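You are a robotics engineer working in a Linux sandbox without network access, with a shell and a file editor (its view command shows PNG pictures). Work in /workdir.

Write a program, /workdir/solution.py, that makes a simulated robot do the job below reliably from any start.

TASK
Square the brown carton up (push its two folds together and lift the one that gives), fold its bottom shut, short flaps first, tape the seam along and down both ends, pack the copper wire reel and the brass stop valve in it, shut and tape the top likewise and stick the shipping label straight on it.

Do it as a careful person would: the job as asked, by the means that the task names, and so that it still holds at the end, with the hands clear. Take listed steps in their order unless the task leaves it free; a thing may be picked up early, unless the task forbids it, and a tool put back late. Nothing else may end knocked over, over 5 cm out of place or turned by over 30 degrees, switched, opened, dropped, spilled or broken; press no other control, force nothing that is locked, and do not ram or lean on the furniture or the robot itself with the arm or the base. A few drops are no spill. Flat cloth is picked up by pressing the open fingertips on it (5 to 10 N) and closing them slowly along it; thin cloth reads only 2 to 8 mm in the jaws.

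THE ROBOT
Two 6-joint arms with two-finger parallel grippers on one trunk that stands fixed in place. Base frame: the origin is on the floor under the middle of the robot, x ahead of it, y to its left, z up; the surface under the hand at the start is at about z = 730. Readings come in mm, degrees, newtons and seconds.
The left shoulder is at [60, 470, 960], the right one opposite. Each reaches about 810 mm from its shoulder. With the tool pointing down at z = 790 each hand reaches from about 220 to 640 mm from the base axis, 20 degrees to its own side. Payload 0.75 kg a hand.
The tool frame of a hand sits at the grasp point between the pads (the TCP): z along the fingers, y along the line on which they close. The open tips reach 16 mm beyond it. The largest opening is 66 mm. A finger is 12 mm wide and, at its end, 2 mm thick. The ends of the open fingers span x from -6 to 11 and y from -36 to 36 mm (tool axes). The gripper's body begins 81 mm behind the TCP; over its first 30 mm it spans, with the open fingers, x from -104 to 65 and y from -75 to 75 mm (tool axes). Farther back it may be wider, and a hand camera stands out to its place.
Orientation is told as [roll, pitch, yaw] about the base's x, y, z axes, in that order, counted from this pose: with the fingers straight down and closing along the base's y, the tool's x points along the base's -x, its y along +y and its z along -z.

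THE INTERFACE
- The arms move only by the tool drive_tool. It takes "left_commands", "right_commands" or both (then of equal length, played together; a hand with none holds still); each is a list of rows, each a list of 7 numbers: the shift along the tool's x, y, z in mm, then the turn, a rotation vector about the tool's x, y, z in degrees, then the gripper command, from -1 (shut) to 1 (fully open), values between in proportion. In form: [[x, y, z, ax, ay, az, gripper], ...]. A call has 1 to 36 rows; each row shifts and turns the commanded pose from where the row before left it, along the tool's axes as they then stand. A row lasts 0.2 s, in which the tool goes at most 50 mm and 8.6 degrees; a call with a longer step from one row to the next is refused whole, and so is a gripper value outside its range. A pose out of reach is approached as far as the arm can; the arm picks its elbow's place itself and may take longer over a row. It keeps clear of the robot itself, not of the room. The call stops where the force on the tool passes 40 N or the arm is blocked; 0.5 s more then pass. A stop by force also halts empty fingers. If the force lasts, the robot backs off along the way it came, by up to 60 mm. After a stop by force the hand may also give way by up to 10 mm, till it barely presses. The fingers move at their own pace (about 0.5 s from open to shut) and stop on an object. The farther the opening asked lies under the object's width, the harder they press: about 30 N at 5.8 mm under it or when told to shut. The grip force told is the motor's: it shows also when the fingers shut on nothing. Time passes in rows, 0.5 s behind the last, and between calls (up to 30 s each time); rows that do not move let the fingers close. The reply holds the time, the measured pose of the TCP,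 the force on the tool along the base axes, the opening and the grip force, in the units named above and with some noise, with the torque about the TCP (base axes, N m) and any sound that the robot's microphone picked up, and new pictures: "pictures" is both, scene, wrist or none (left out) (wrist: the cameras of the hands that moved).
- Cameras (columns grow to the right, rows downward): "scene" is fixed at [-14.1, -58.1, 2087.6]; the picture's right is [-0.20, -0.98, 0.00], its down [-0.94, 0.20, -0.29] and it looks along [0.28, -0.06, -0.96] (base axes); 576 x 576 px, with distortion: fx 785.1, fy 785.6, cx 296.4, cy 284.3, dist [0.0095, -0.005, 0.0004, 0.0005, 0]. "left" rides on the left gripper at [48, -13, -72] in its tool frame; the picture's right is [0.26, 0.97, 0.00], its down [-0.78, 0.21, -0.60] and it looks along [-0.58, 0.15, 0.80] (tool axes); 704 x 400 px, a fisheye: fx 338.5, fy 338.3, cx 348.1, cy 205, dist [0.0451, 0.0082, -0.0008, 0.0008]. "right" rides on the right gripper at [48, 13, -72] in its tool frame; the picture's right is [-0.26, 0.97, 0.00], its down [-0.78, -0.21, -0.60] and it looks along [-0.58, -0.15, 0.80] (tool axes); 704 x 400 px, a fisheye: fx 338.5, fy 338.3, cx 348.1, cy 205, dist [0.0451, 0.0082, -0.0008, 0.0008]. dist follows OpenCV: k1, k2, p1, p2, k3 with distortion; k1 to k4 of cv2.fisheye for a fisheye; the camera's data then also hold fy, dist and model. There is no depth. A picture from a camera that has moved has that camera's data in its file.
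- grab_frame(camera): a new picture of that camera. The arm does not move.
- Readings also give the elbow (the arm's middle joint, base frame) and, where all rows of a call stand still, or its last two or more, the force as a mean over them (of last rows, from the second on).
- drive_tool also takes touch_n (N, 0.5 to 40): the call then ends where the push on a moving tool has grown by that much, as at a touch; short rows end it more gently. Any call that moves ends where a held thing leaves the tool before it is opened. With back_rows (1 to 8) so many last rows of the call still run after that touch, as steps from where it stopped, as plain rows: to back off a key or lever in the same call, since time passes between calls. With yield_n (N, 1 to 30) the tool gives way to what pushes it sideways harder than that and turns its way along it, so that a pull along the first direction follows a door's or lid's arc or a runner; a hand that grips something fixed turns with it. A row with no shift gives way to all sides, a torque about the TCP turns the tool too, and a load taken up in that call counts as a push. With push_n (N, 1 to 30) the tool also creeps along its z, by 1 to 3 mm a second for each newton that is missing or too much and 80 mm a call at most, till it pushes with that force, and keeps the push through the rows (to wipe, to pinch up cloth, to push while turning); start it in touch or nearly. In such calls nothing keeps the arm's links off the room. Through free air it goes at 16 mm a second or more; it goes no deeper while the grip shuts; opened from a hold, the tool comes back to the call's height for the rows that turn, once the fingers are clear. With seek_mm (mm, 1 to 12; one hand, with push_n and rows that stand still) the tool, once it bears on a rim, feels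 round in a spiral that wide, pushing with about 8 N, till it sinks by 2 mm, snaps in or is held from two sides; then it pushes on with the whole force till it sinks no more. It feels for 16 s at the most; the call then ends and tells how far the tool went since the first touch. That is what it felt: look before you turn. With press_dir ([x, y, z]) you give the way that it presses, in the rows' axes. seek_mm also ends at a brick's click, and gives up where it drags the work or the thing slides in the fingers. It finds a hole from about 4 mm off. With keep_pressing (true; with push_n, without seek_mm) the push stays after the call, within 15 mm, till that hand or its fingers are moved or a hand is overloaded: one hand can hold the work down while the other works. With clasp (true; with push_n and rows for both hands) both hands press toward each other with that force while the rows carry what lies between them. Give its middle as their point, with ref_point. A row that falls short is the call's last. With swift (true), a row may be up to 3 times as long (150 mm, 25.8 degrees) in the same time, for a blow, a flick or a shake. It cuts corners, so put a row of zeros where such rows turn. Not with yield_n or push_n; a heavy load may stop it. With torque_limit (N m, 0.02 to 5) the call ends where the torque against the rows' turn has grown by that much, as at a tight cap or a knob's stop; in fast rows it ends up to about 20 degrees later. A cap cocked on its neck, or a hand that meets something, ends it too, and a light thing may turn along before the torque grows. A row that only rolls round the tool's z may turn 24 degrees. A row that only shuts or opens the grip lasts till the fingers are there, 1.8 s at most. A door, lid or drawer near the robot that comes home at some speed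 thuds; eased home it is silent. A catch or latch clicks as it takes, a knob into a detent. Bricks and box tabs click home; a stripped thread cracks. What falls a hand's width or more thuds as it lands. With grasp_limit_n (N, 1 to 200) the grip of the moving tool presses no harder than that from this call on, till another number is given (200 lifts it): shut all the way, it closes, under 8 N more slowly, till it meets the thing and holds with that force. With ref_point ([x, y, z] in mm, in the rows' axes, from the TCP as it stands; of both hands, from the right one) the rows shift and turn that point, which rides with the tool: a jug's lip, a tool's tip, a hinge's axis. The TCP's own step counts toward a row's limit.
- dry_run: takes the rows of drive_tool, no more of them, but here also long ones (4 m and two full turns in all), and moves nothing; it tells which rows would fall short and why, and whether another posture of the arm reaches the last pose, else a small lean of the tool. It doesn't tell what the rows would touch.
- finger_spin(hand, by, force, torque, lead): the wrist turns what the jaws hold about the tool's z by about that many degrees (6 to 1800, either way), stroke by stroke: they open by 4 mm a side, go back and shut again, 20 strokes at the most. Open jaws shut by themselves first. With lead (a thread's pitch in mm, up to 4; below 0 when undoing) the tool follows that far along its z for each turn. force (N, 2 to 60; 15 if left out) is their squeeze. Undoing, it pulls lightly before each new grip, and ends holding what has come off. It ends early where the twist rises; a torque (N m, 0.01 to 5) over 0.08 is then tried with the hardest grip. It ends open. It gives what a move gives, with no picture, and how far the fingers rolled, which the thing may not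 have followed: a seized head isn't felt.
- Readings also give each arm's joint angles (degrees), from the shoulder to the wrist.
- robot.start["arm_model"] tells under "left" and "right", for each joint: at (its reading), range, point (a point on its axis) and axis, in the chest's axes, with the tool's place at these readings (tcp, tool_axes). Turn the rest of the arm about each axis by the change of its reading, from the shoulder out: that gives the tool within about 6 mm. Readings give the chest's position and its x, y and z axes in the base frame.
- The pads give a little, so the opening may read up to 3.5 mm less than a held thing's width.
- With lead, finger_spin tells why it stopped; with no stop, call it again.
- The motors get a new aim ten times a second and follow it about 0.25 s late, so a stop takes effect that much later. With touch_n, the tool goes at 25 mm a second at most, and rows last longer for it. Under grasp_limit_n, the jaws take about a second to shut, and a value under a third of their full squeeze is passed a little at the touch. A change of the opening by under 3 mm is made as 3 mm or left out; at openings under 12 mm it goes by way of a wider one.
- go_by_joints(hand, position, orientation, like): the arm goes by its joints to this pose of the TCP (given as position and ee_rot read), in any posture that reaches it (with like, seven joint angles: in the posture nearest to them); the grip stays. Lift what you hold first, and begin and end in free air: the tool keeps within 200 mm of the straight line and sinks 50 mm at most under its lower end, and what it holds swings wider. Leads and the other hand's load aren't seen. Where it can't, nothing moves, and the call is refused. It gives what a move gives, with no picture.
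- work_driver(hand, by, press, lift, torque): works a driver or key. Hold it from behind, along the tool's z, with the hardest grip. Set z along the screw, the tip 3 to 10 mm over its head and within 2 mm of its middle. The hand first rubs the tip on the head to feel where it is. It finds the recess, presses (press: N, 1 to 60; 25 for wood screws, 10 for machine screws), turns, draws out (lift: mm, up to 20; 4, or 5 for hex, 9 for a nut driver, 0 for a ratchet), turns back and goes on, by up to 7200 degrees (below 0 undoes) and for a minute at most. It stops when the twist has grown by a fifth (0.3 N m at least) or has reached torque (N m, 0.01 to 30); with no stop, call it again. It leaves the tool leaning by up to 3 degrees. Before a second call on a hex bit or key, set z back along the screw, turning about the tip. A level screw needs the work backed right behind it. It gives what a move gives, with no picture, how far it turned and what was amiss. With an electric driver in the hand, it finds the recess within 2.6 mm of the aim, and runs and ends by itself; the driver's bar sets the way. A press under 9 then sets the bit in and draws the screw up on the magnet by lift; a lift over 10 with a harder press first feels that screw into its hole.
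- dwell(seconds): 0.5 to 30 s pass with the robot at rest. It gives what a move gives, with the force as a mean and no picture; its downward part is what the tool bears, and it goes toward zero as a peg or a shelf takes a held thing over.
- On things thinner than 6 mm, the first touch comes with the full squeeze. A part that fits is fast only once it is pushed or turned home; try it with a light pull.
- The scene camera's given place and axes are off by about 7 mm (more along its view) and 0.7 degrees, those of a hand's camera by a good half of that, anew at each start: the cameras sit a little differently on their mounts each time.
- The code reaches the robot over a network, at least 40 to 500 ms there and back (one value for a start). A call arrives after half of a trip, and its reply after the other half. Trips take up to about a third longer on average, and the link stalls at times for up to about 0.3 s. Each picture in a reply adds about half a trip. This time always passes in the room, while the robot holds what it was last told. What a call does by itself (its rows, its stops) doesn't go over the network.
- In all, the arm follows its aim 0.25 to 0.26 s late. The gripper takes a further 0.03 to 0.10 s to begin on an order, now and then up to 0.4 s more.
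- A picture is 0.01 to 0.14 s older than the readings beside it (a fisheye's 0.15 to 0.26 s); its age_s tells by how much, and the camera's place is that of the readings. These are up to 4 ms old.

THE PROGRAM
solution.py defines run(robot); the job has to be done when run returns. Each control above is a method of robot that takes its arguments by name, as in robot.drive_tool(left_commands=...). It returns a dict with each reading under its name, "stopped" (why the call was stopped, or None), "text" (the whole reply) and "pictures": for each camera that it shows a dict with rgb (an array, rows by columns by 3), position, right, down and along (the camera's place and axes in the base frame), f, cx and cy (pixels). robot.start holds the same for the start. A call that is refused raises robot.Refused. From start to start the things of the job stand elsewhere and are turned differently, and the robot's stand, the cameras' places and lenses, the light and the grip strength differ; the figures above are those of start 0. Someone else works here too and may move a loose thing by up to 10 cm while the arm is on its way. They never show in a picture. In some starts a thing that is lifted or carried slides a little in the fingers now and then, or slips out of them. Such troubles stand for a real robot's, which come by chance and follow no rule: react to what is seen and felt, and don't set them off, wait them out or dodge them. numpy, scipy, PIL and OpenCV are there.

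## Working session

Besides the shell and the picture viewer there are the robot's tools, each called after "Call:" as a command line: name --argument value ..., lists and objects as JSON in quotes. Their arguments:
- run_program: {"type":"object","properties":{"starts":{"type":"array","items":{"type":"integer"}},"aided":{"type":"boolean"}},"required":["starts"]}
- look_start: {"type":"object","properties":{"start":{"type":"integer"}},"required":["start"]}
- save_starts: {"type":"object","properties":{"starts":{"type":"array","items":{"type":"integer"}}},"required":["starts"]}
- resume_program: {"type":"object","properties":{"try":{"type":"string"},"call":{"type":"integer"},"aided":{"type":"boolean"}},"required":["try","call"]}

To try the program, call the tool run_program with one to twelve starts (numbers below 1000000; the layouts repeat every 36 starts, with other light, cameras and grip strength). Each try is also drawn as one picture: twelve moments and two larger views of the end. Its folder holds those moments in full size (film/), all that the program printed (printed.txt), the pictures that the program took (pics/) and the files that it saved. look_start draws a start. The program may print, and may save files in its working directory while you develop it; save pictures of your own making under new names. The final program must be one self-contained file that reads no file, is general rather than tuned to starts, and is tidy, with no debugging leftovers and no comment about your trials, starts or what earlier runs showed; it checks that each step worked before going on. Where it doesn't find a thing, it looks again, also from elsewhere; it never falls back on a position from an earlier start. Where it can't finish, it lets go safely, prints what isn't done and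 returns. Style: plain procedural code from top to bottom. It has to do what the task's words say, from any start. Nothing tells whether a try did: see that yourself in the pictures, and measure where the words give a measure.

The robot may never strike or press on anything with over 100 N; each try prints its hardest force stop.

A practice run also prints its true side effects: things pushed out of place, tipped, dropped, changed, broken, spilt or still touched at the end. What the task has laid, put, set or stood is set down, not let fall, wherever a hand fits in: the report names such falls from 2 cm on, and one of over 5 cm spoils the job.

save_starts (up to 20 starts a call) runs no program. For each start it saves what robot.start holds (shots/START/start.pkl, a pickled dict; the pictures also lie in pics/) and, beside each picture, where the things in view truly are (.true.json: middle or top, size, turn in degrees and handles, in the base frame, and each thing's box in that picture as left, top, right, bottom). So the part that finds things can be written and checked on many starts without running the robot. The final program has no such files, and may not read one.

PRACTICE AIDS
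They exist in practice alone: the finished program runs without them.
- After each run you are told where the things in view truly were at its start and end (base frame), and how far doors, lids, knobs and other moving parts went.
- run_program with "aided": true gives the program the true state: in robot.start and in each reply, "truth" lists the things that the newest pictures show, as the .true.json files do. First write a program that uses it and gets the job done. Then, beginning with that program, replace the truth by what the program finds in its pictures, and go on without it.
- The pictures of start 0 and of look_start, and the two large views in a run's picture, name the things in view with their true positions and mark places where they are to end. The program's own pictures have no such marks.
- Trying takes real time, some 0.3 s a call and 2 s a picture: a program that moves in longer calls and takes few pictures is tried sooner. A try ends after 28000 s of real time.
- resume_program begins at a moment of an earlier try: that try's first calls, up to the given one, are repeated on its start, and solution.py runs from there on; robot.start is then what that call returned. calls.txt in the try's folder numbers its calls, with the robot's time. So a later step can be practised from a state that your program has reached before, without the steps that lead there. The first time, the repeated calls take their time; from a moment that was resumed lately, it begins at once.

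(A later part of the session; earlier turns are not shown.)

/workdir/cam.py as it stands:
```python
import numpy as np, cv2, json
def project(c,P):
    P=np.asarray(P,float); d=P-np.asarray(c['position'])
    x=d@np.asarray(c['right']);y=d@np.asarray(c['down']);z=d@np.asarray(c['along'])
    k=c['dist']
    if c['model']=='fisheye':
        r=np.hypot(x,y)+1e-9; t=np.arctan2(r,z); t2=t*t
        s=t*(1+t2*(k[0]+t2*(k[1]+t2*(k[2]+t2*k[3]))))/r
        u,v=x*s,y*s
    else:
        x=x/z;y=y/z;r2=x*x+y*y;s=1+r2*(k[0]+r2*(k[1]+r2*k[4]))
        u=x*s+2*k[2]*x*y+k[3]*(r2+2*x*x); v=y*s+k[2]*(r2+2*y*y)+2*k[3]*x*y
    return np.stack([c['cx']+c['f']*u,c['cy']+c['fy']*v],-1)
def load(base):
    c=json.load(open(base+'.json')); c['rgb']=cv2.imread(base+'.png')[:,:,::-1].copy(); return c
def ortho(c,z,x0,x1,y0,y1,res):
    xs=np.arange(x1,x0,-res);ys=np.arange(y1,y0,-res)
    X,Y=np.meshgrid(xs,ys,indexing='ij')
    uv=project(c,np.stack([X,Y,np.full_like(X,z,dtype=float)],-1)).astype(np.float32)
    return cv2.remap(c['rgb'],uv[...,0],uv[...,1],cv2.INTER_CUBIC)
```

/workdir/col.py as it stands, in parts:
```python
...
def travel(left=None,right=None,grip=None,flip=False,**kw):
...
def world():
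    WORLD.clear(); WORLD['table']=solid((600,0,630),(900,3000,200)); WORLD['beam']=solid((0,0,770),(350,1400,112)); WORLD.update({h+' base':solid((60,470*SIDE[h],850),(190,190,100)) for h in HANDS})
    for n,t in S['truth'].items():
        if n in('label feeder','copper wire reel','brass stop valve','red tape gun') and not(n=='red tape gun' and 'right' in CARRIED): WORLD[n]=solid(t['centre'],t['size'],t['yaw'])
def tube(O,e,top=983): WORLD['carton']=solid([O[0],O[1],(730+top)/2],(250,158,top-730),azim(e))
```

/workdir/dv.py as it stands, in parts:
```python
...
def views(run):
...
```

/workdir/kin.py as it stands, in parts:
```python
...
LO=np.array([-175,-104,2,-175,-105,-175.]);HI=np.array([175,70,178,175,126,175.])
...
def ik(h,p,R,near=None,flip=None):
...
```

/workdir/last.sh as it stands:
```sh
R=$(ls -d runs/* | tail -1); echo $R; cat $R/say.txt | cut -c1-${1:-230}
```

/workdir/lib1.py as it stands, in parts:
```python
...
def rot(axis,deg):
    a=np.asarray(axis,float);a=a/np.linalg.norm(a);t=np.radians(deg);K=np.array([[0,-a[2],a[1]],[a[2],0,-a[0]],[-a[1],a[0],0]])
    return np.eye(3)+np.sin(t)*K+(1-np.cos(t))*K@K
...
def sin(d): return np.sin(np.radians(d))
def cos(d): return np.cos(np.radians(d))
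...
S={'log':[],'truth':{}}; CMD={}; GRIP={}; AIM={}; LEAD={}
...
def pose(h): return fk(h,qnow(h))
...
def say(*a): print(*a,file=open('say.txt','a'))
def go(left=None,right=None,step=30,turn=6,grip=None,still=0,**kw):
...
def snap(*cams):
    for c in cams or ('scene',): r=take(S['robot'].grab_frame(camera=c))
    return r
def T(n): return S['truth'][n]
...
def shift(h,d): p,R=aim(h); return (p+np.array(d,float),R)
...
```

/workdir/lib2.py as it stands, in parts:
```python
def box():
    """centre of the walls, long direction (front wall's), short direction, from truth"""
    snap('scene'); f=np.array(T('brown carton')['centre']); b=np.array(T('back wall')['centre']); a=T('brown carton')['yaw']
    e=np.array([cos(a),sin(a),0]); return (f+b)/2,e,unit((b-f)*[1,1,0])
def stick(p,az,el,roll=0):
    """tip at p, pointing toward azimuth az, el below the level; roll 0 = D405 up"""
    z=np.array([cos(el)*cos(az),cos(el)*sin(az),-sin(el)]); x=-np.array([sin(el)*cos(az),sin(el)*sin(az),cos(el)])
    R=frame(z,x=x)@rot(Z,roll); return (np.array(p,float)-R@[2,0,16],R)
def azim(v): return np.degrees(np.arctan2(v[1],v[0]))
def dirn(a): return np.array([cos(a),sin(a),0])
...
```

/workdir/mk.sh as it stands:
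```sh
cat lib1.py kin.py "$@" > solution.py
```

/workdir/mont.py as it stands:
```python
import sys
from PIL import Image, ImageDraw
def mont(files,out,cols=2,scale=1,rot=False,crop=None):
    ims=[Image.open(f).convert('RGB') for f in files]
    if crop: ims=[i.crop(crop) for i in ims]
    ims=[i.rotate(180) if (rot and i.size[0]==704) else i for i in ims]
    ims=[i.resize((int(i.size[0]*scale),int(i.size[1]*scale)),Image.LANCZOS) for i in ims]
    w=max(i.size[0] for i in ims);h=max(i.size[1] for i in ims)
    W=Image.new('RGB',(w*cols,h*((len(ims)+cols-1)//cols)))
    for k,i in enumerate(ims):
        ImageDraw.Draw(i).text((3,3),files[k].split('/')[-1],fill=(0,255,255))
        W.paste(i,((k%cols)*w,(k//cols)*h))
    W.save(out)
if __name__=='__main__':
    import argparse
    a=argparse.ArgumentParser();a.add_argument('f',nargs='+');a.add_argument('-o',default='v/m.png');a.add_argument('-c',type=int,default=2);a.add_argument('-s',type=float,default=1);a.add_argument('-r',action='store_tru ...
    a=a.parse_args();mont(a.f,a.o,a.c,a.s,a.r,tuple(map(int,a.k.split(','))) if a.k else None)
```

View /workdir/runs/038_start1/film.png

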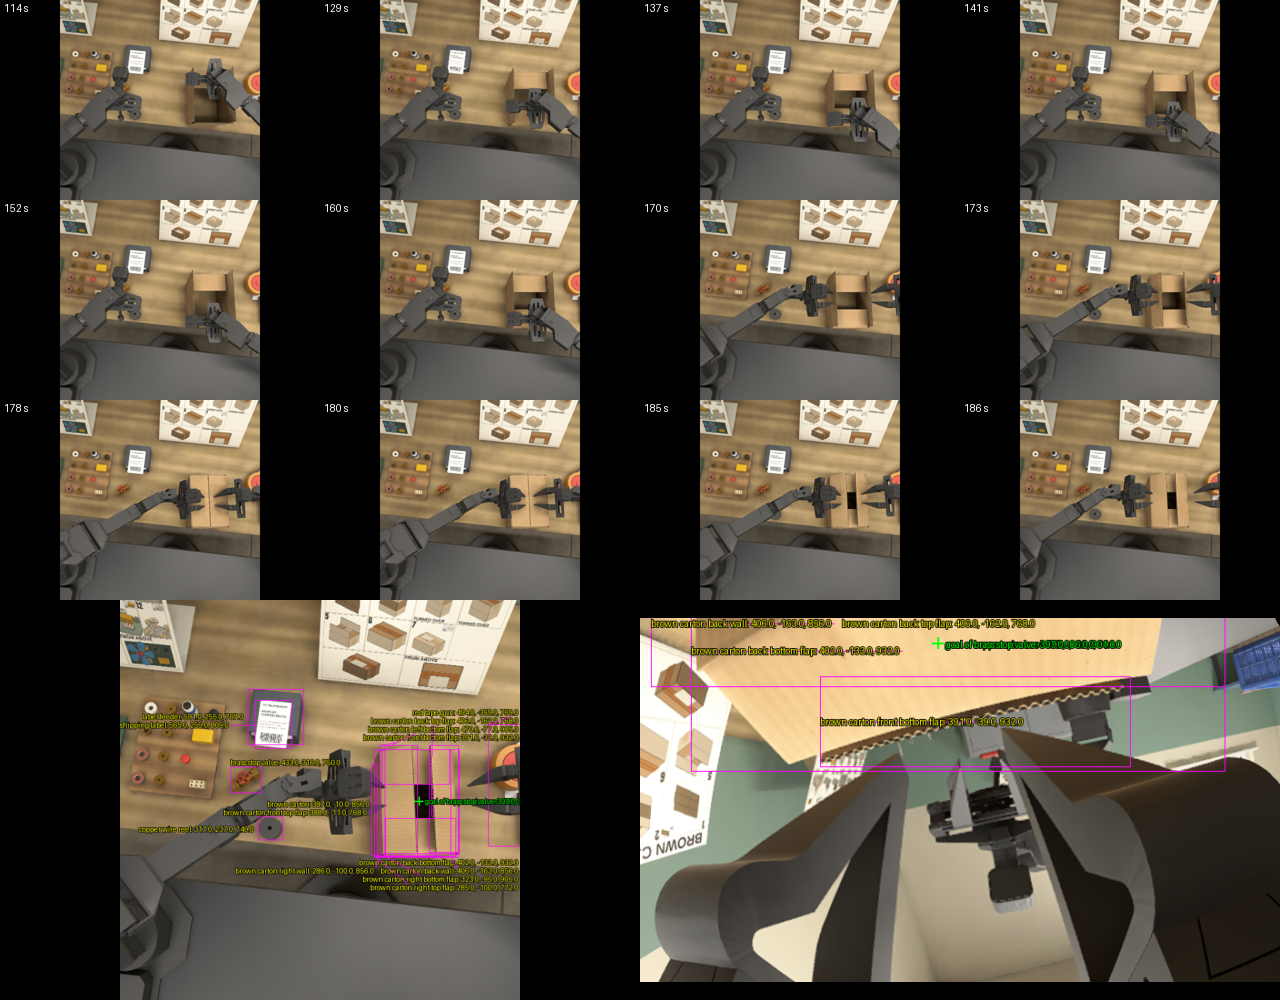

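```bash
cd /workdir && cat > t.py <<'E'
exec(open('dv.py').read())
V=views('runs/015_start1')+views('runs/016_start1')
a=np.array([cos(5),sin(5),0]);b=np.array([sin(5),-cos(5),0]);o=np.array([494,-358,775.])
for c in V:
    if c['name']!='scene': print(c['file'],c['position'],c['along']*10)
W=[c for c in V if '015' in c['file'][:9] and c['name']=='right'][2:]
E
python3 t.py; python3 mont.py runs/015_start1/pics/0{05,10,16,21,25,31,36,41}_right.png -c 2 -r
```

```text
runs/015_start1/pics/000_left.png [ 379.  321. 1136.] [ 6.  2. -8.]
runs/015_start1/pics/000_right.png [ 243.   -3. 1012.] [ 6. -1. -8.]
runs/015_start1/pics/001_left.png [ 278.  236. 1122.] [ 6.  2. -8.]
runs/015_start1/pics/001_right.png [ 333. -319. 1021.] [ 6. -1. -8.]
runs/015_start1/pics/005_right.png [ 544. -351.  938.] [  2.  -0. -10.]
runs/015_start1/pics/010_right.png [ 427. -367.  947.] [ -0.   0. -10.]
runs/015_start1/pics/016_right.png [ 558. -182.  905.] [ 1. -7. -7.]
runs/015_start1/pics/021_right.png [ 496. -167.  890.] [-0. -8. -6.]
runs/015_start1/pics/025_right.png [ 449. -186.  906.] [-1. -7. -7.]
runs/015_start1/pics/031_right.png [ 551. -490.  920.] [ 2.  6. -8.]
runs/015_start1/pics/036_right.png [ 471. -510.  907.] [ 1.  7. -7.]
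runs/015_start1/pics/041_right.png [ 506. -249.  922.] [ 4. -5. -8.]
runs/016_start1/pics/000_left.png [ 379.  321. 1136.] [ 6.  2. -8.]
runs/016_start1/pics/000_right.png [ 243.   -3. 1012.] [ 6. -1. -8.]
runs/016_start1/pics/001_left.png [436.  17. 933.] [ 1. -9. -4.]
runs/016_start1/pics/001_right.png [ 401. -373.  951.] [ 6. -1. -8.]
runs/016_start1/pics/003_right.png [ 399. -370.  831.] [ 6. -1. -8.]
runs/016_start1/pics/004_right.png [ 398. -371.  830.] [ 6. -1. -8.]
runs/016_start1/pics/005_right.png [ 394. -371.  841.] [ 6. -1. -8.]
runs/016_start1/pics/006_right.png [ 396. -371.  865.] [ 6. -1. -8.]
runs/016_start1/pics/007_right.png [ 397. -372.  926.] [ 6. -1. -8.]
runs/016_start1/pics/009_left.png [437.  16. 931.] [ 1. -9. -4.]
runs/016_start1/pics/012_right.png [ 399. -372.  928.] [ 6. -1. -8.]
runs/016_start1/pics/013_right.png [ 367. -371.  934.] [ 9. -1. -4.]
runs/016_start1/pics/014_left.png [437.  16. 930.] [ 1. -9. -4.]
runs/016_start1/pics/015_right.png [ 403. -418.  959.] [ 5.  4. -7.]
runs/016_start1/pics/017_left.png [437.  16. 930.] [ 1. -9. -4.]
runs/016_start1/pics/018_right.png [ 407. -449.  921.] [ 5.  8. -3.]
runs/016_start1/pics/019_left.png [437.  16. 930.] [ 1. -9. -4.]
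runs/016_start1/pics/022_right.png [ 408. -449.  921.] [ 5.  8. -3.]
runs/016_start1/pics/023_right.png [ 398. -369.  967.] [ 6. -1. -8.]
runs/016_start1/pics/024_left.png [437.  16. 929.] [ 1. -9. -4.]
```

View /workdir/v/m.png

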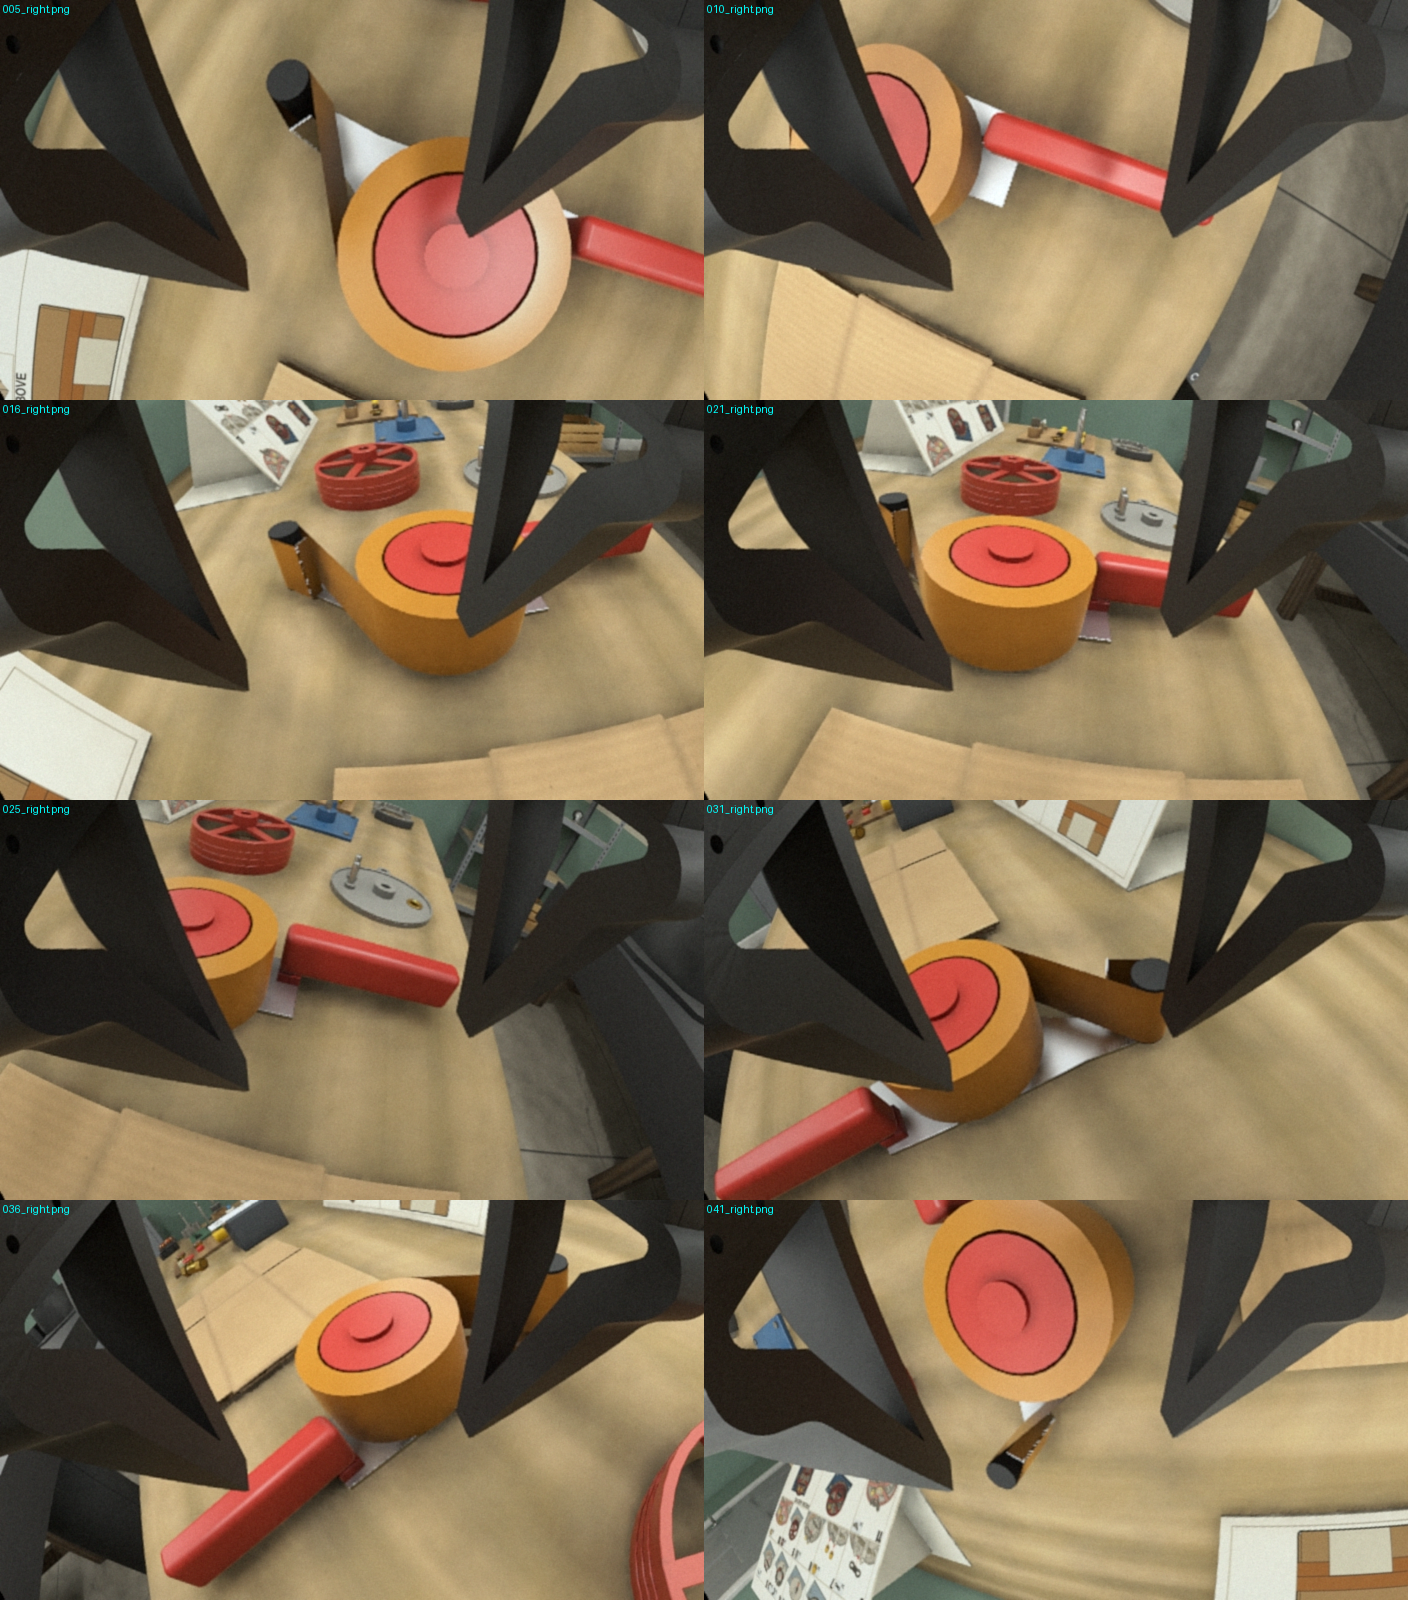

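```bash
cd /workdir && cat > gunlib.py <<'E'
def held(piv,ga=-48,sgn=1,gc=-3):
    """axes (a,b,c) and origin of the gun in the tool frame"""
    a=np.array([-sgn*cos(piv),0,sin(piv)]); b=-sgn*Y; G=np.column_stack([a,b,np.cross(b,a)])
    return G,np.array([2,0,8])-G@[ga,17,gc]
ROLLER=np.array([141,50,-1.])
def gunpose(hold,p,t,lean):
    """tool pose that puts the roller's middle at p, to roll along t, the handle leading by lean"""
    a=-cos(lean)*Z-sin(lean)*t; b=cos(lean)*t-sin(lean)*Z; R=np.column_stack([a,b,np.cross(b,a)])@hold[0].T
    return (p-R@(hold[1]+hold[0]@ROLLER),R)
E
cat > t.py <<'E'
for f in('lib1','kin','lib2','col','gunlib'): exec(open(f+'.py').read())
path=[(-126,-55,5),(-126,0,5),(-114,13,5),(0,13,20),(114,13,50),(126,0,55),(126,-55,55),(126,-55,25)]
for sgn,piv in((1,0),(1,42),(-1,0),(-1,30),(-1,59),(1,77),(-1,77)):
  print('cfg',sgn,piv)
  for O in((400,-70),(460,-70),(420,-170)):
    out=[]
    for az in range(0,360,30):
        t=dirn(az);best=-99
        for flip in(0,1):
            m=99
            for top in(909,839):
                q=None
                for s,z,l in path:
                    p,R=gunpose(held(piv,-48 if piv<70 else -98,sgn),np.array([*O,top+z])+s*t,t,l);q2=ik('right',p,R,near=q,flip=flip if q is None else None)
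                    if q2 is None or q is not None and np.abs(q2-q).max()>100: m=-99;break
                    q=q2;m=min(m,(q-LO).min(),(HI-q).min(),abs(q[4])-5)
            best=max(best,m)
        out.append(best)
    print('   ',O,np.array(out))
E
python3 t.py
```

```text
cfg 1 0
    (400, -70) [-99. -99. -99. -99.   4. -99.  18. -99. -99. -99. -99. -99.]
    (460, -70) [-99. -99. -99. -99.   0. -99.  10. -99. -99. -99. -99. -99.]
    (420, -170) [-99. -99. -99.   3. -99. -99.  13. -99. -99. -99. -99. -99.]
cfg 1 42
    (400, -70) [-99. -99. -99. -99. -99. -99.  -2. -99. -99. -99. -99. -99.]
    (460, -70) [-99 -99 -99 -99 -99 -99 -99 -99 -99 -99 -99 -99]
    (420, -170) [-99. -99. -99. -99. -99. -99.  12. -99. -99. -99. -99. -99.]
cfg -1 0
    (400, -70) [-99. -99. -99. -99.  16.  26.  23. -99. -99. -99. -99. -99.]
    (460, -70) [-99. -99. -99. -99.  15.  28.  11. -99. -99. -99. -99. -99.]
    (420, -170) [-99. -99. -99.   2.  27.  29.  11. -99. -99. -99. -99. -99.]
cfg -1 30
    (400, -70) [-99. -99. -99. -99. -99.   3.   8. -99. -99. -99. -99. -99.]
    (460, -70) [-99. -99. -99. -99. -99.   2. -99. -99. -99. -99. -99. -99.]
    (420, -170) [-99. -99. -99. -99.   3.   3.   0. -99. -99. -99. -99. -99.]
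cfg -1 59
    (400, -70) [-99. -99. -99. -99. -99.  28. -99. -99. -99. -99. -99. -99.]
    (460, -70) [-99 -99 -99 -99 -99 -99 -99 -99 -99 -99 -99 -99]
    (420, -170) [-99. -99. -99. -99. -99.  41. -99. -99. -99. -99. -99. -99.]
cfg 1 77
    (400, -70) [-99 -99 -99 -99 -99 -99 -99 -99 -99 -99 -99 -99]
    (460, -70) [-99 -99 -99 -99 -99 -99 -99 -99 -99 -99 -99 -99]
    (420, -170) [-99 -99 -99 -99 -99 -99 -99 -99 -99 -99 -99 -99]
cfg -1 77
    (400, -70) [-99 -99 -99 -99 -99 -99 -99 -99 -99 -99 -99 -99]
    (460, -70) [-99 -99 -99 -99 -99 -99 -99 -99 -99 -99 -99 -99]
    (420, -170) [-99 -99 -99 -99 -99 -99 -99 -99 -99 -99 -99 -99]
```

```bash
cd /workdir && cat > t.py <<'E'
for f in('lib1','kin','lib2','col','gunlib'): exec(open(f+'.py').read())
path=[(-126,-55,15),(-126,0,25),(-114,13,35),(0,13,55),(114,13,55),(126,0,55),(126,-55,55),(126,-55,25)]
def test(hold,O,az,show=False):
    t=dirn(az);best=-99
    for flip in(0,1):
        m=99;Q=[]
        for top in(909,839):
            q=None
            for s,z,l in path:
                p,R=gunpose(hold,np.array([*O,top+z])+s*t,t,l);q2=ik('right',p,R,near=q,flip=flip if q is None else None)
                if q2 is None or q is not None and np.abs(q2-q).max()>100: m=-99;break
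                q=q2;Q.append(np.r_[q,p]);m=min(m,(q-LO).min(),(HI-q).min(),abs(q[4])-5)
        if m>best: best=m;B=Q
    if show: print(np.array(B))
    return best
for sgn,piv,ga in((1,42,-36),(1,0,-42),(-1,0,-42),(-1,59,-36)):
  print('cfg',sgn,piv,np.arange(120,230,10))
  for O in((380,0),(440,0),(380,-80),(440,-80),(500,-80),(380,-160),(440,-160),(500,-160)):
    print('   ',O,np.array([test(held(piv,ga,sgn),O,az) for az in range(120,230,10)]))
test(held(42,-36),(420,-80),180,True)
E
python3 t.py
```

```text
cfg 1 42 [120 130 140 150 160 170 180 190 200 210 220]
    (380, 0) [-99. -99. -99. -99. -99.   7.  -0.   1. -99. -99. -99.]
    (440, 0) [-99. -99. -99. -99. -99.   6.   0. -99. -99. -99. -99.]
    (380, -80) [-99.  11.  -2. -99. -99.   6.  -5. -99. -99.   8. -99.]
    (440, -80) [-99.   9. -99. -99.   6.   0.   2. -99. -99. -99. -99.]
    (500, -80) [-99.   3. -99. -99.   7.  -1. -99. -99. -99. -99. -99.]
    (380, -160) [ 12.   2. -99. -99.   3.   5.   3.   6. -99.   3.  15.]
    (440, -160) [  9. -99. -99. -99.   7.  -3.   1. -99.   6.  14. -99.]
    (500, -160) [  9. -99. -99.   5.  -0.   1. -99.  15. -99. -99. -99.]
cfg 1 0 [120 130 140 150 160 170 180 190 200 210 220]
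    (380, 0) [ -0.  14.   0. -99. -99. -99.   9.  17.   7. -99. -99.]
    (440, 0) [ -2.  11. -99. -99. -99.   2.  15.   1. -99. -99. -99.]
    (380, -80) [ 17.   7. -99. -99. -99. -99.  14.  21.  17.   7. -99.]
    (440, -80) [ 14.  -0. -99. -99. -99.   7.  22.  13. -99. -99. -99.]
    (500, -80) [ 11. -99. -99. -99.  -0.  19.   8. -99. -99. -99. -99.]
    (380, -160) [  9. -99. -99. -99. -99.  -3.  10.  10.  16.  16.   8.]
    (440, -160) [  4. -99. -99. -99. -99.  16.  18.  19.  10. -99. -99.]
    (500, -160) [ -1. -99. -99. -99.   8.  22.  14.   1. -99. -99. -99.]
cfg -1 0 [120 130 140 150 160 170 180 190 200 210 220]
    (380, 0) [ -1.  14.  23.  28.  34.  32.  26.  18.   7. -99. -99.]
    (440, 0) [ -3.  13.  23.  27.  30.  24.  15.   2. -99. -99. -99.]
    (380, -80) [ 18.  26.  30.  34.  33.  26.  20.  16.  16.   8. -99.]
    (440, -80) [ 18.  26.  29.  36.  35.  28.  22.  14. -99. -99. -99.]
    (500, -80) [ 15.  24.  28.  33.  27.  19.   9. -99. -99. -99. -99.]
    (380, -160) [ 29.  30.  32.  28.  22.  13.   6.   9.   9.  -4. -14.]
    (440, -160) [ 29.  31.  35.  30.  24.  17.  14.  15.   7. -99. -99.]
    (500, -160) [ 27.  30.  36.  34.  27.  22.  15.   2. -99. -99. -99.]
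cfg -1 59 [120 130 140 150 160 170 180 190 200 210 220]
    (380, 0) [-99. -99. -99. -99.  28.  33.  27. -99. -99. -99. -99.]
    (440, 0) [-99. -99. -99. -99.  29. -99. -99. -99. -99. -99. -99.]
    (380, -80) [-99. -99.  16.  30.  31.  25.  22.  17. -99. -99. -99.]
    (440, -80) [-99. -99.  17.  31.  31.  26. -99.  10. -99. -99. -99.]
    (500, -80) [-99. -99.  15.  31.  28. -99. -99. -99. -99. -99. -99.]
    (380, -160) [-99.  21.  28.  29.  25.  21. -99.  13. -99.  -1.   6.]
    (440, -160) [-99.  21.  31.  30.  24.  22.  17. -99. -99.   7. -99.]
    (500, -160) [-99.  19.  33.  30.  26. -99.  10. -99. -99. -99. -99.]
[[  28.   29.   66.   44.   56.   96.  531.  -85. 1037.]
 [  32.   18.   75.   40.   48.   93.  499.  -85. 1087.]
 [  36.    8.   91.   42.   34.   85.  457.  -85. 1089.]
 [  63.  -12.  129.   64.  -10.   57.  291.  -85. 1053.]
 [  88.  -17.  134.   90.  -32.   42.  177.  -85. 1053.]
 [  91.  -16.  136.   87.  -34.   47.  165.  -85. 1040.]
 [  91.   -8.  141.   69.  -37.   70.  165.  -85.  985.]
 [  61.  -13.  125.   23.   17.  121.  247.  -85. 1032.]
 [  28.   32.   75.   50.   48.   85.  531.  -85.  967.]
 [  32.   20.   85.   50.   39.   81.  499.  -85. 1017.]
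 [  36.   12.  100.   59.   26.   66.  457.  -85. 1019.]
 [  63.   -3.  136.   24.  -21.   99.  291.  -85.  983.]
 [  88.   -8.  141.   65.  -35.   72.  177.  -85.  983.]
 [  91.   -6.  142.   65.  -39.   75.  165.  -85.  970.]
 [  91.    6.  145.   51.  -46.   93.  165.  -85.  915.]
 [  61.   -6.  133.   86.    7.   57.  247.  -85.  962.]]
```

```bash
cd /workdir && cut -c1-200 runs/016_start1/say.txt; cut -c1-200 runs/017_start1/say.txt; python3 mont.py runs/016_start1/pics/0{04_right,07_right,09_left,14_left,17_left,19_left}.png -c 2 -r
```

```text
#1 3.4  |l [450. -60. 900.] e[-3. -4. -7.] F[-9. 10.  0.] w66 |r [ 448. -379.  882.] e[-1. -3. -3.] F[ 7.  1. -2.] w43  lw=2 rw=2
#2 5.1  |r [ 448. -379.  792.] e[-3.  0. -2.] F[ 1. -1.  2.] w43  lw=2 rw=2
#3 6.6  |r [ 448. -379.  762.] e[-3.  1. -2.] F[ 2. -0.  3.] w43  lw=2 rw=2
#4 8.5  |r [ 448. -379.  762.] e[-3.  1. -3.] F[1. 0. 4.] w22  lw=2 rw=2
gun [494.0, -356.0, 759.0] y4.0 t0 [730.0, 788.0] h[[402.0, -381.0, 759.0]] 33.6
#5 10.3  |r [ 448. -379.  777.] e[-9. -1. -9.] F[ 2.  1. -9.] w22  lw=2 rw=2
gun [488.0, -357.0, 766.0] y5.0 t3 [729.0, 802.0] h[[396.0, -383.0, 770.0]] 32.6 [-0.03, 0.09, -0.06]
#6 12.3  |r [ 448. -379.  802.] e[-6. -0. -9.] F[-0. -1. -9.] w22  lw=2 rw=2
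gun [492.0, -356.0, 784.0] y5.0 t10 [729.0, 839.0] h[[402.0, -382.0, 800.0]] 32.5 [-0.09, 0.11, 0.01]
#7 14.8  |r [ 448. -379.  862.] e[-6. -1. -9.] F[ 2. -0. -9.] w22  lw=2 rw=2
gun [491.0, -357.0, 826.0] y6.0 t29 [726.0, 926.0] h[[411.0, -382.0, 871.0]] 33.2 [-0.06, 0.09, -0.01]
gun [492.0, -356.0, 828.0] y6.0 t30 [726.0, 930.0] h[[413.0, -382.0, 874.0]] [ 2.  1. -6.] [-0.07, 0.18, -0.02]
#11 28.5  |r [ 448. -379.  902.] e[-6.  2. -9.] F[ 7.  1. -6.] w22  lw=2 rw=2
gun [499.0, -353.0, 882.0] y5.0 t12 [821.0, 942.0] h[[409.0, -379.0, 900.0]] [-0.15, 0.46, -0.05]
#13 31.9  |r [ 448. -379.  902.] e[-4.  1. -7.] F[-6.  1. -3.] w22  lw=2
gun [487.0, -338.0, 876.0] y33.0 t56 [741.0, 1012.0] h[[421.0, -395.0, 913.0]] [-0.37, 0.12, -0.06]
#15 34.8  |r [ 448. -379.  902.] e[-2.  1. -6.] F[-5.  0. -1.] w22  lw=2
gun [490.0, -335.0, 903.0] y44.0 t85 [817.0, 989.0] h[[424.0, -403.0, 899.0]] [-0.43, 0.26, 0.04]
gun [491.0, -336.0, 903.0] y44.0 t85 [817.0, 989.0] h[[425.0, -403.0, 899.0]] [-2.  1. -2.] [-0.39, 0.25, 0.0]
#19 50.1  |r [ 448. -379.  902.] e[-4.  2. -7.] F[-1. -0. -6.] w22  lw=2 rw=2
gun [487.0, -355.0, 856.0] y5.0 t42 [732.0, 979.0] h[[419.0, -379.0, 918.0]] [-0.01, 0.23, 0.0]
#1 4.0  |l [450. -20. 950.] e[-3. -2. -4.] F[-6.  7.  1.] w66 |r [ 398. -383.  885.] e[-2.  1. -1.] F[ 5.  1. -2.] w43  lw=2 rw=2
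#2 5.5  |r [ 398. -383.  795.] e[-4.  1. -1.] F[0. 0. 2.] w43  lw=2 rw=2
#3 6.7  |r [ 398. -383.  765.] e[-4.  1. -1.] F[0. 0. 3.] w43  lw=2 rw=2
#4 8.7  |r [ 398. -383.  765.] e[-4.  2. -2.] F[0. 0. 4.] w22  lw=2 rw=2
   gun [494.0, -357.0, 759.0] y4.0 t0 [730.0, 788.0] tool: c[-97.  17.  30.] h[-6.  0.  6.] piv -75.2 w21.7
#5 10.9  |r [ 413. -382.  857.] e[-5.  1. -6.] F[ 1.  1. -9.] w22  lw=2 rw=2
   gun [504.0, -354.0, 810.0] y6.0 t21 [727.0, 893.0] tool: c[-85.  18.  63.] h[-9.  0. 10.] piv -55.3 w21.7
#6 13.3  |r [ 471. -377.  955.] e[-6.  1. -9.] F[-8. -2. -5.] w22  lw=2 rw=2
   gun [536.0, -350.0, 862.0] y7.0 t50 [724.0, 999.0] tool: c[-51.  18.  99.] h[-9.  0. 16.] piv -26.5 w21.7
#7 15.6  |r [ 562. -369. 1021.] e[ -4.  -2. -12.] F[-8. -2. -7.] w22  lw=2 rw=2
   gun [610.0, -346.0, 909.0] y8.0 t64 [757.0, 1060.0] tool: c[-30.  18. 110.] h[-8.  1. 19.] piv -13.4 w21.7
#8 17.4  |r [ 537. -371. 1065.] e[ -2.   3. -15.] F[ 2. -0. -7.] w22  lw=2 rw=2
   gun [586.0, -344.0, 949.0] y8.0 t64 [797.0, 1101.0] tool: c[-29.  18. 110.] h[-9.  1. 19.] piv -12.6 w21.7
#10 19.6  |r [ 537. -371. 1065.] e[ -1.  -2. -10.] F[-11.  -3.  -9.] w22  lw=2 rw=2
   gun [563.0, -351.0, 945.0] y10.0 t78 [788.0, 1102.0] tool: c[-30.  18. 110.] h[-9.  1. 19.] piv -13.3 w21.7
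#11 21.3  |r [ 537. -371. 1065.] e[ 1. -3. -9.] F[-11.  -2.  -7.] w22  lw=2 rw=2
   gun [545.0, -353.0, 943.0] y38.0 t88 [788.0, 1099.0] tool: c[-31.  18. 110.] h[-9.  1. 18.] piv -13.4 w21.7
ERROR unreachable right [ 537. -371. 1065.] [ 0. 15.  5.] None from [ 11.  43.  23.   1. 124.   7.]
```

View /workdir/v/m.png

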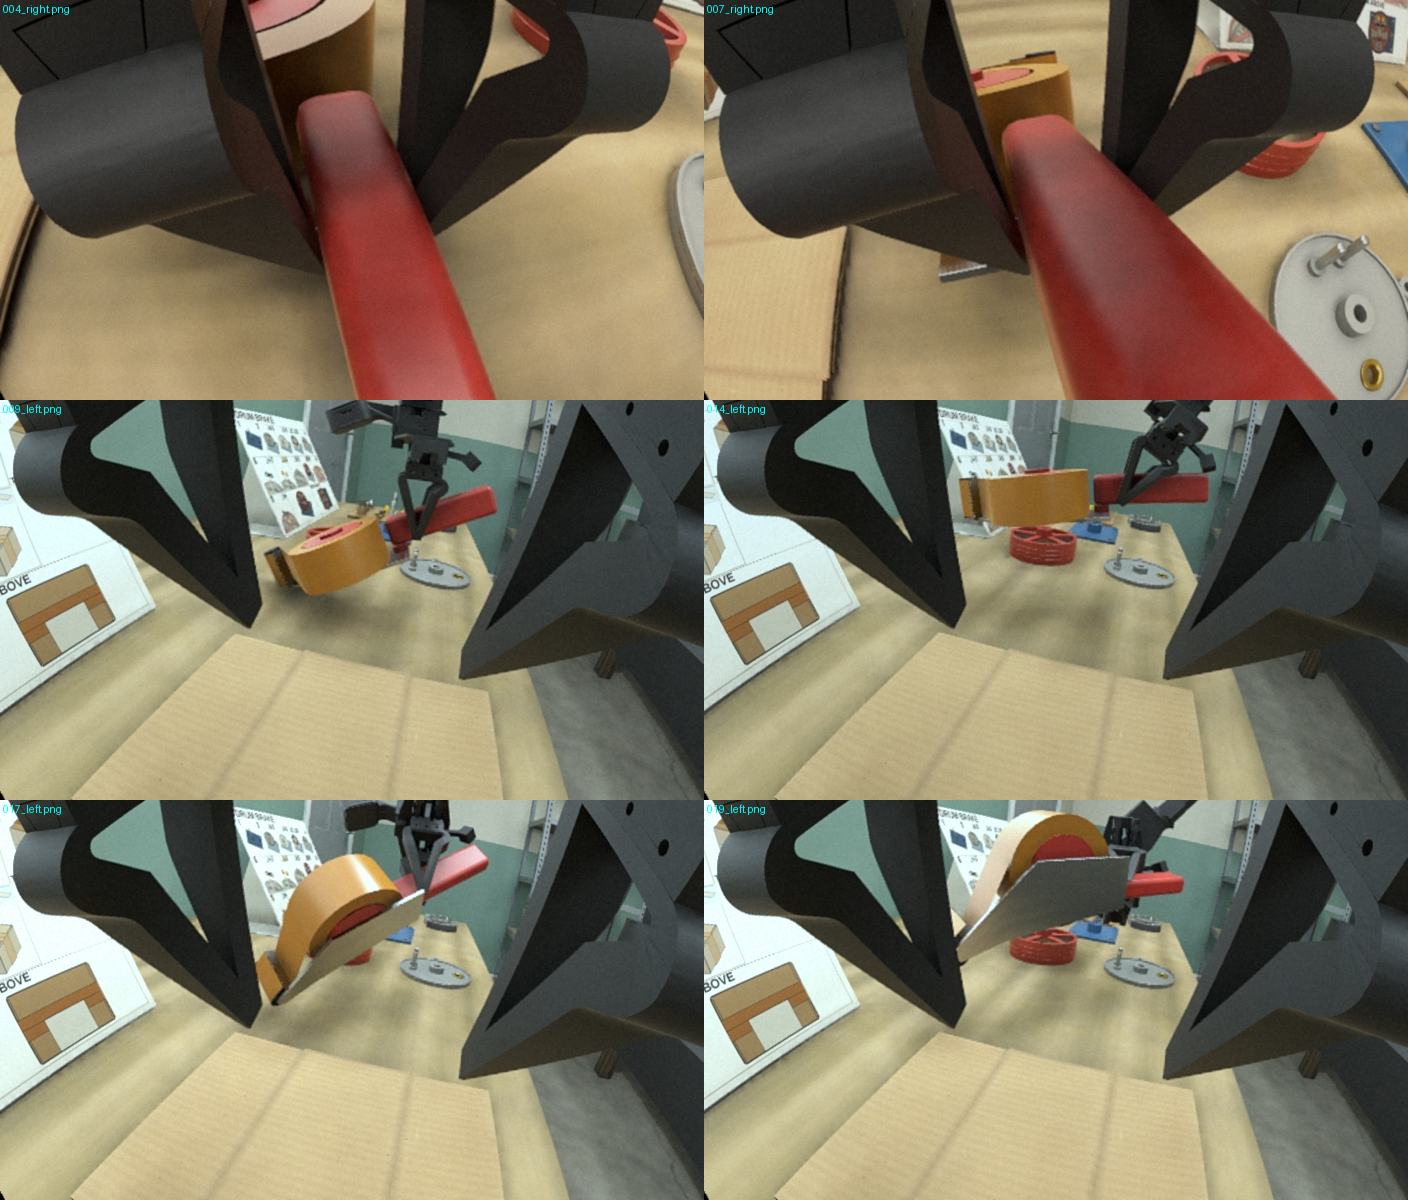

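```bash
cd /workdir
cat >> gunlib.py <<'E'
def gunstate():
    t=T('red tape gun'); p,R=pose('right'); c=R.T@(t['centre']-p); h=R.T@(t['handles'][0]-p); d=c-h
    return f"      gun t{t['tilt']} {t['foot_top_z']} tool: c{c} h{h} piv {np.degrees(np.arctan2(d[2],-d[0])):.1f} turn {np.degrees(np.arctan2(d[1],np.hypot(d[0],d[2])))-10.2:.1f} w{S['r']['right_gripper_width']} M{S['r']['right_ft_torque']}"
def about(P,c,axis,deg,d=0): M=rot(axis,deg); return (c+M@(P[0]-c)+d,M@P[1])
E
cat > e25.py <<'E'
def main(robot):
    O,e,s=box(); world(); tube(O,e,960); h='right'
    if e[0]<0: e=-e
    t=-e; l=np.cross(Z,e)
    g=T('red tape gun'); o=np.array(g['centre']); a=dirn(g['yaw']); b=np.cross(a,Z); hold=held(0,-38,1,-3)
    R=np.column_stack([a,b,Z])@hold[0].T; P=(o-R@hold[1],R)
    top=O*[1,1,0]+909*Z
    travel(right=(P[0]+90*Z,R),left=stick(top+60*t-28*l+75*Z,azim(-l),30),grip={h:.3,'left':-1})
    go(right=(P[0]+25*Z,R));go(right=P,step=8,pictures='wrist')
    go(grip={h:-1},still=4,pictures='wrist');say(gunstate())
    N=o+141*a+60*b-29*Z
    LOAD[h]=(2.,np.array([0,0,8.]))
    go(right=[about(P,N,a,k) for k in(10,20,30,40,55)],turn=4,pictures='wrist');say(gunstate())
    LOAD[h]=(4.3,hold[1]+hold[0]@[20,8,-3])
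    go(right=[about(P,N,a,65,30*Z),about(P,N,a,90,120*Z)],step=15,turn=4,pictures='wrist');say(gunstate())
    W=lambda s,z,lean,F=np.zeros(3):(*gunpose(hold,top+s*t+z*Z,t,lean),F)
    p,R=W(-170,20,15)[:2]
    go(right=[(np.array([430,-340,1000.]),W(0,0,60)[1]),(p*[1,0,1]-250*Y,R),(p,R)],step=25,pictures='both');say(gunstate())
    for ph,f in((50,0),(65,4),(80,8),(90,14)):
        go(left=(*stick(top+60*t-(77-64*sin(ph))*l+(64*cos(ph)+5)*Z,azim(-l),30),-f*Z),step=8,pictures='scene')
    go(right=W(-150,-55,15),step=10,pictures='both');say(gunstate())
E
sh mk.sh lib2.py col.py gunlib.py e25.py && python3 fake.py 038_start1 -1; tail -1 runs/038_start1/calls.txt
```

```text
FAKE
18
lines; last:
#13 212.1  |r [ 532.  -76. 1034.] e[-3. -0. 32.] F[ 0.  1. -4.] w0  bb=50 fb=50 ft=2 lb=87 lw=90 rb=87 rton[387. -10. 856.]y-173t90 rw=90
      gun t0 [730.0, 788.0] tool: c[-258. -156. -290.] h[-229. -245. -303.] piv 23.1 turn 60.2 w0.0 M[0.0, -0.05, -0.14]
94 185.7 s drive_tool
```

Call:
resume_program --try "runs/038_start1" --call 94 --aided true

```text
start 1: the program ran to its end; ended at 217 s after 13 calls; force stops 0; side effects: carton back bottom is still touched; carton gun is still touched; carton front bottom is still touched; picture: runs/039_start1/film.png
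truly, at the start (base frame, mm): brown carton middle [470.0, 20.0, 732.0], turned -90.0 degrees; copper wire reel middle [317.0, 237.0, 749.0], turned 128.0 degrees; brown carton inside top [425.0, 20.0, 808.0], turned -90.0 degrees; brass stop valve middle [433.0, 316.0, 750.0], turned -51.0 degrees; shipping label middle [565.0, 255.0, 805.0], turned -90.0 degrees; brown carton front bottom flap middle [381.0, 20.0, 732.0], turned to 0.0 degrees (shut 90.0, open 0.0); brown carton left bottom flap middle [385.0, 55.0, 738.0], turned to 0.0 degrees (shut 90.0, open 0.0); brown carton back bottom flap middle [381.0, -130.0, 741.0], turned to 0.0 degrees (shut 90.0, open 0.0); brown carton left wall middle [470.0, 55.0, 738.0], turned to 2.0 degrees (shut 90.0, open 0.0); brown carton back wall middle [470.0, -130.0, 741.0], turned to 178.0 degrees (shut 90.0, open 0.0); terminal block middle [407.0, 433.0, 748.0], turned -90.0 degrees; terminal cover middle [531.0, 436.0, 751.0], turned -90.0 degrees; brown carton left top flap middle [555.0, 55.0, 738.0], turned to 0.0 degrees (shut 90.0, open 0.0); brown carton front top flap middle [559.0, 20.0, 732.0], turned to 0.0 degrees (shut 90.0, open 0.0); shaft cap middle [469.0, 475.0, 746.0], turned -90.0 degrees; label feeder middle [591.0, 255.0, 767.0], turned -90.0 degrees
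truly, at the end (base frame, mm): brown carton middle [385.0, 3.0, 856.0], turned -173.0 degrees; copper wire reel middle [317.0, 237.0, 749.0], turned 128.0 degrees; brown carton inside top [394.0, -73.0, 901.0], turned -173.0 degrees; brass stop valve middle [433.0, 316.0, 750.0], turned -51.0 degrees; shipping label middle [565.0, 255.0, 805.0], turned -90.0 degrees; brown carton right bottom flap middle [321.0, -82.0, 903.0], turned to 90.0 degrees (shut 90.0, open 0.0); red tape gun middle [560.0, -71.0, 1006.0], turned 10.0 degrees; brown carton back bottom flap middle [398.0, -111.0, 907.0], turned to 90.3 degrees (shut 90.0, open 0.0); brown carton front bottom flap middle [389.0, -34.0, 911.0], turned to 83.3 degrees (shut 90.0, open 0.0); brown carton right wall middle [283.0, -87.0, 856.0], turned to 89.6 degrees (shut 90.0, open 0.0); brown carton back wall middle [403.0, -150.0, 856.0], turned to 90.4 degrees (shut 90.0, open 0.0); brown carton left bottom flap middle [467.0, -64.0, 903.0], turned to 90.0 degrees (shut 90.0, open 0.0); brown carton right top flap middle [283.0, -87.0, 771.0], turned to -0.0 degrees (shut 90.0, open 0.0); brown carton back top flap middle [403.0, -150.0, 768.0], turned to 0.1 degrees (shut 90.0, open 0.0); brown carton left wall middle [505.0, -60.0, 856.0], turned to 89.6 degrees (shut 90.0, open 0.0); brown carton front top flap middle [386.0, -3.0, 767.0], turned to 8.2 degrees (shut 90.0, open 0.0)
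truly, parts that move: brown carton front bottom flap turns from 90 (shut) to 0 (open) degrees: 0 at the start, -0.1 to 90.7 on the way, 83.3 at the end; brown carton left bottom flap turns from 90 (shut) to 0 (open) degrees: 0 at the start, 0 to 95.1 on the way, 90 at the end; brown carton back bottom flap turns from 90 (shut) to 0 (open) degrees: 0 at the start, -1.4 to 90.7 on the way, 90.3 at the end; brown carton left wall turns from 90 (shut) to 0 (open) degrees: 2 at the start, 2 to 90.1 on the way, 89.6 at the end; brown carton back wall turns from 90 (shut) to 0 (open) degrees: 178 at the start, 89.9 to 178 on the way, 90.4 at the end; brown carton left top flap turns from 90 (shut) to 0 (open) degrees: 0 at the start, 0 to 0 on the way, 0 at the end; brown carton front top flap turns from 90 (shut) to 0 (open) degrees: 0 at the start, 0 to 8.5 on the way, 8.2 at the end; brown carton right bottom flap turns from 90 (shut) to 0 (open) degrees: 71.3 at the start, 71.3 to 146.3 on the way, 90 at the end
```

```bash
cd /workdir && sh last.sh
```

```text
runs/039_start1
resumed from /workdir/runs/038_start1/log.pkl
#2 191.6  |l [ 339. -109.  994.] e[-2.  0. -1.] F[-3.  5.  2.] w0 |r [ 459. -378.  854.] e[-1. -1. -1.] F[1. 1. 1.] w43  bb=50 fb=50 ft=2 lb=87 rb=87 rton[387. -10. 856.]y-173t90 rw=90
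#3 192.9  |r [ 459. -378.  789.] e[-1. -3. -2.] F[ 2. -0.  2.] w43  bb=50 fb=50 ft=2 lb=87 rb=87 rton[387. -10. 856.]y-173t90 rw=90
#4 194.3  |r [ 459. -378.  764.] e[-1. -3. -2.] F[1. 1. 3.] w43  bb=50 fb=50 lb=87 rb=87 rton[387. -10. 856.]y-173t90 rw=90
#5 196.7  |r [ 459. -378.  764.] e[-2. -3. -3.] F[2. 1. 5.] w22  bb=50 fb=50 lb=87 rb=87 rton[387. -10. 856.]y-173t90 rw=90
      gun t0 [730.0, 788.0] tool: c[-38.  19.   1.] h[56. -0.  2.] piv -0.3 turn 1.3 w21.7 M[0.12, 0.08, 0.04]
#6 200.6  |r [ 462. -425.  785.] e[-0. -2. -1.] F[-5.  2. -1.] w22  bb=50 fb=50 lb=87 lw=90 rb=87 rton[387. -10. 856.]y-173t90 rw=90
      gun t55 [725.0, 865.0] tool: c[-38.  17.   2.] h[55. -1.  2.] piv 0.0 turn 0.5 w21.7 M[-0.26, 0.22, -0.01]
#7 203.4  |r [ 465. -455.  893.] e[ 1. -2.  1.] F[-5.  2. -1.] w22  bb=50 fb=50 ft=2 lb=87 rb=87 rton[387. -10. 856.]y-173t90 rw=90
      gun t90 [847.0, 973.0] tool: c[-39.  16.   1.] h[54. -1.  1.] piv 0.4 turn 0.1 w21.7 M[-0.21, 0.21, -0.01]
#8 208.7  |r [ 552.  -73. 1109.] e[-4.  4.  2.] F[-12.  -4.  -6.] w22  bb=50 fb=50 ft=2 lb=87 lw=90 rb=87 rton[387. -10. 856.]y-173t90 rw=90
      gun t91 [913.0, 1242.0] tool: c[-39.  18.   1.] h[54.  2.  1.] piv 0.1 turn -0.1 w21.7 M[0.1, 0.16, 0.09]
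#9 210.4  |l [ 339. -109.  965.] e[-2. -0.  2.] F[-1.  0.  4.] w0  bb=56 bt=2 fb=50 ft=1 lb=87 lw=90 rb=88 rton[388. -14. 858.]y-173t90 rw=90
#10 211.7  |l [ 338. -100.  951.] e[-2. -3.  8.] F[ 3. -6. 11.] w0  bb=62 fb=54 ft=6 lb=88 lw=90 rb=88 rton[387.  -7. 856.]y-173t90 rw=90
#11 213.1  |l [337. -95. 935.] e[-3. -1. -7.] F[ 2. -3.  9.] w0  bb=89 fb=82 ft=8 lb=90 lw=90 rb=90 rton[385.   3. 856.]y-173t90 rw=90
#12 214.2  |l [337. -94. 924.] e[-3. -2.  3.] F[-1. -1. 20.] w0  bb=90 fb=83 ft=8 lb=90 lw=90 rb=90 rton[385.   3. 856.]y-173t90 rw=90
#13 216.6  |r [ 532.  -76. 1034.] e[ 1. -1.  5.] F[ 6.  2. -4.] w22  bb=90 fb=83 ft=8 lb=90 lw=90 rb=90 rton[385.   3. 856.]y-173t90 rw=90
      gun t91 [841.0, 1170.0] tool: c[-38.  18.   2.] h[55.  1.  1.] piv 0.7 turn 0.3 w21.7 M[-0.19, 0.11, -0.04]
```

```bash
cd /workdir
cat > e26.py <<'E'
def main(robot):
    O,e,s=box(); h='right'
    if e[0]<0: e=-e
    t=-e; l=np.cross(Z,e); hold=held(0,-38,1,-3); top=O*[1,1,0]+909*Z
    W=lambda s,z,lean,ft=0,fz=0:(*gunpose(hold,top+s*t+z*Z,t,lean),ft*t-fz*Z)
    def do(*ways,**k):
        r=go(right=[W(*w) for w in ways],step=5,turn=3,pictures=k.pop('pictures','both'),tag=str(ways[-1]),**k);say(gunstate())
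        x=[u for u in r['text'].splitlines() if 'sound' in u.lower() or 'hear' in u.lower()]
        if x: say(x)
        x=[u for u in r['truth'] if 'tape' in u['name'] and 'gun' not in u['name']]
        if x: say(x)
    do((-135,-55,15))
    do((-126.5,-55,15,3),still=2)
    do((-126.5,-30,18,3))
    do((-126.5,0,22,3))
    do((-123,9,26,2,3),(-114,12.5,30,0,6))
    do((-80,12.5,40,0,8))
    go(left=[shift('left',10*Z),shift('left',40*Z+60*l),shift('left',60*Z+120*l)],pictures='both')
    do((0,12.5,55,0,8));snap('left')
    do((100,12.5,55,0,8));snap('left')
E
sh mk.sh lib2.py col.py gunlib.py e26.py && python3 fake.py 039_start1 -1; tail -1 runs/039_start1/calls.txt
```

```text
FAKE
18
lines; last:
#11 241.1 (100, 12.5, 55, 0, 8) |r [ 170. -107. 1050.] e[-3. -2.  1.] F[ 6.  2. -4.] w0  bb=90 fb=83 ft=8 lb=90 lw=90 rb=90 rton[385.   3. 856.]y-173t90 rw=90
      gun t91 [841.0, 1170.0] tool: c[-354.  178.  -12.] h[-273.  228.  -14.] piv 1.5 turn -41.7 w0.0 M[-0.19, 0.11, -0.04]
107 216.6 s drive_tool
```

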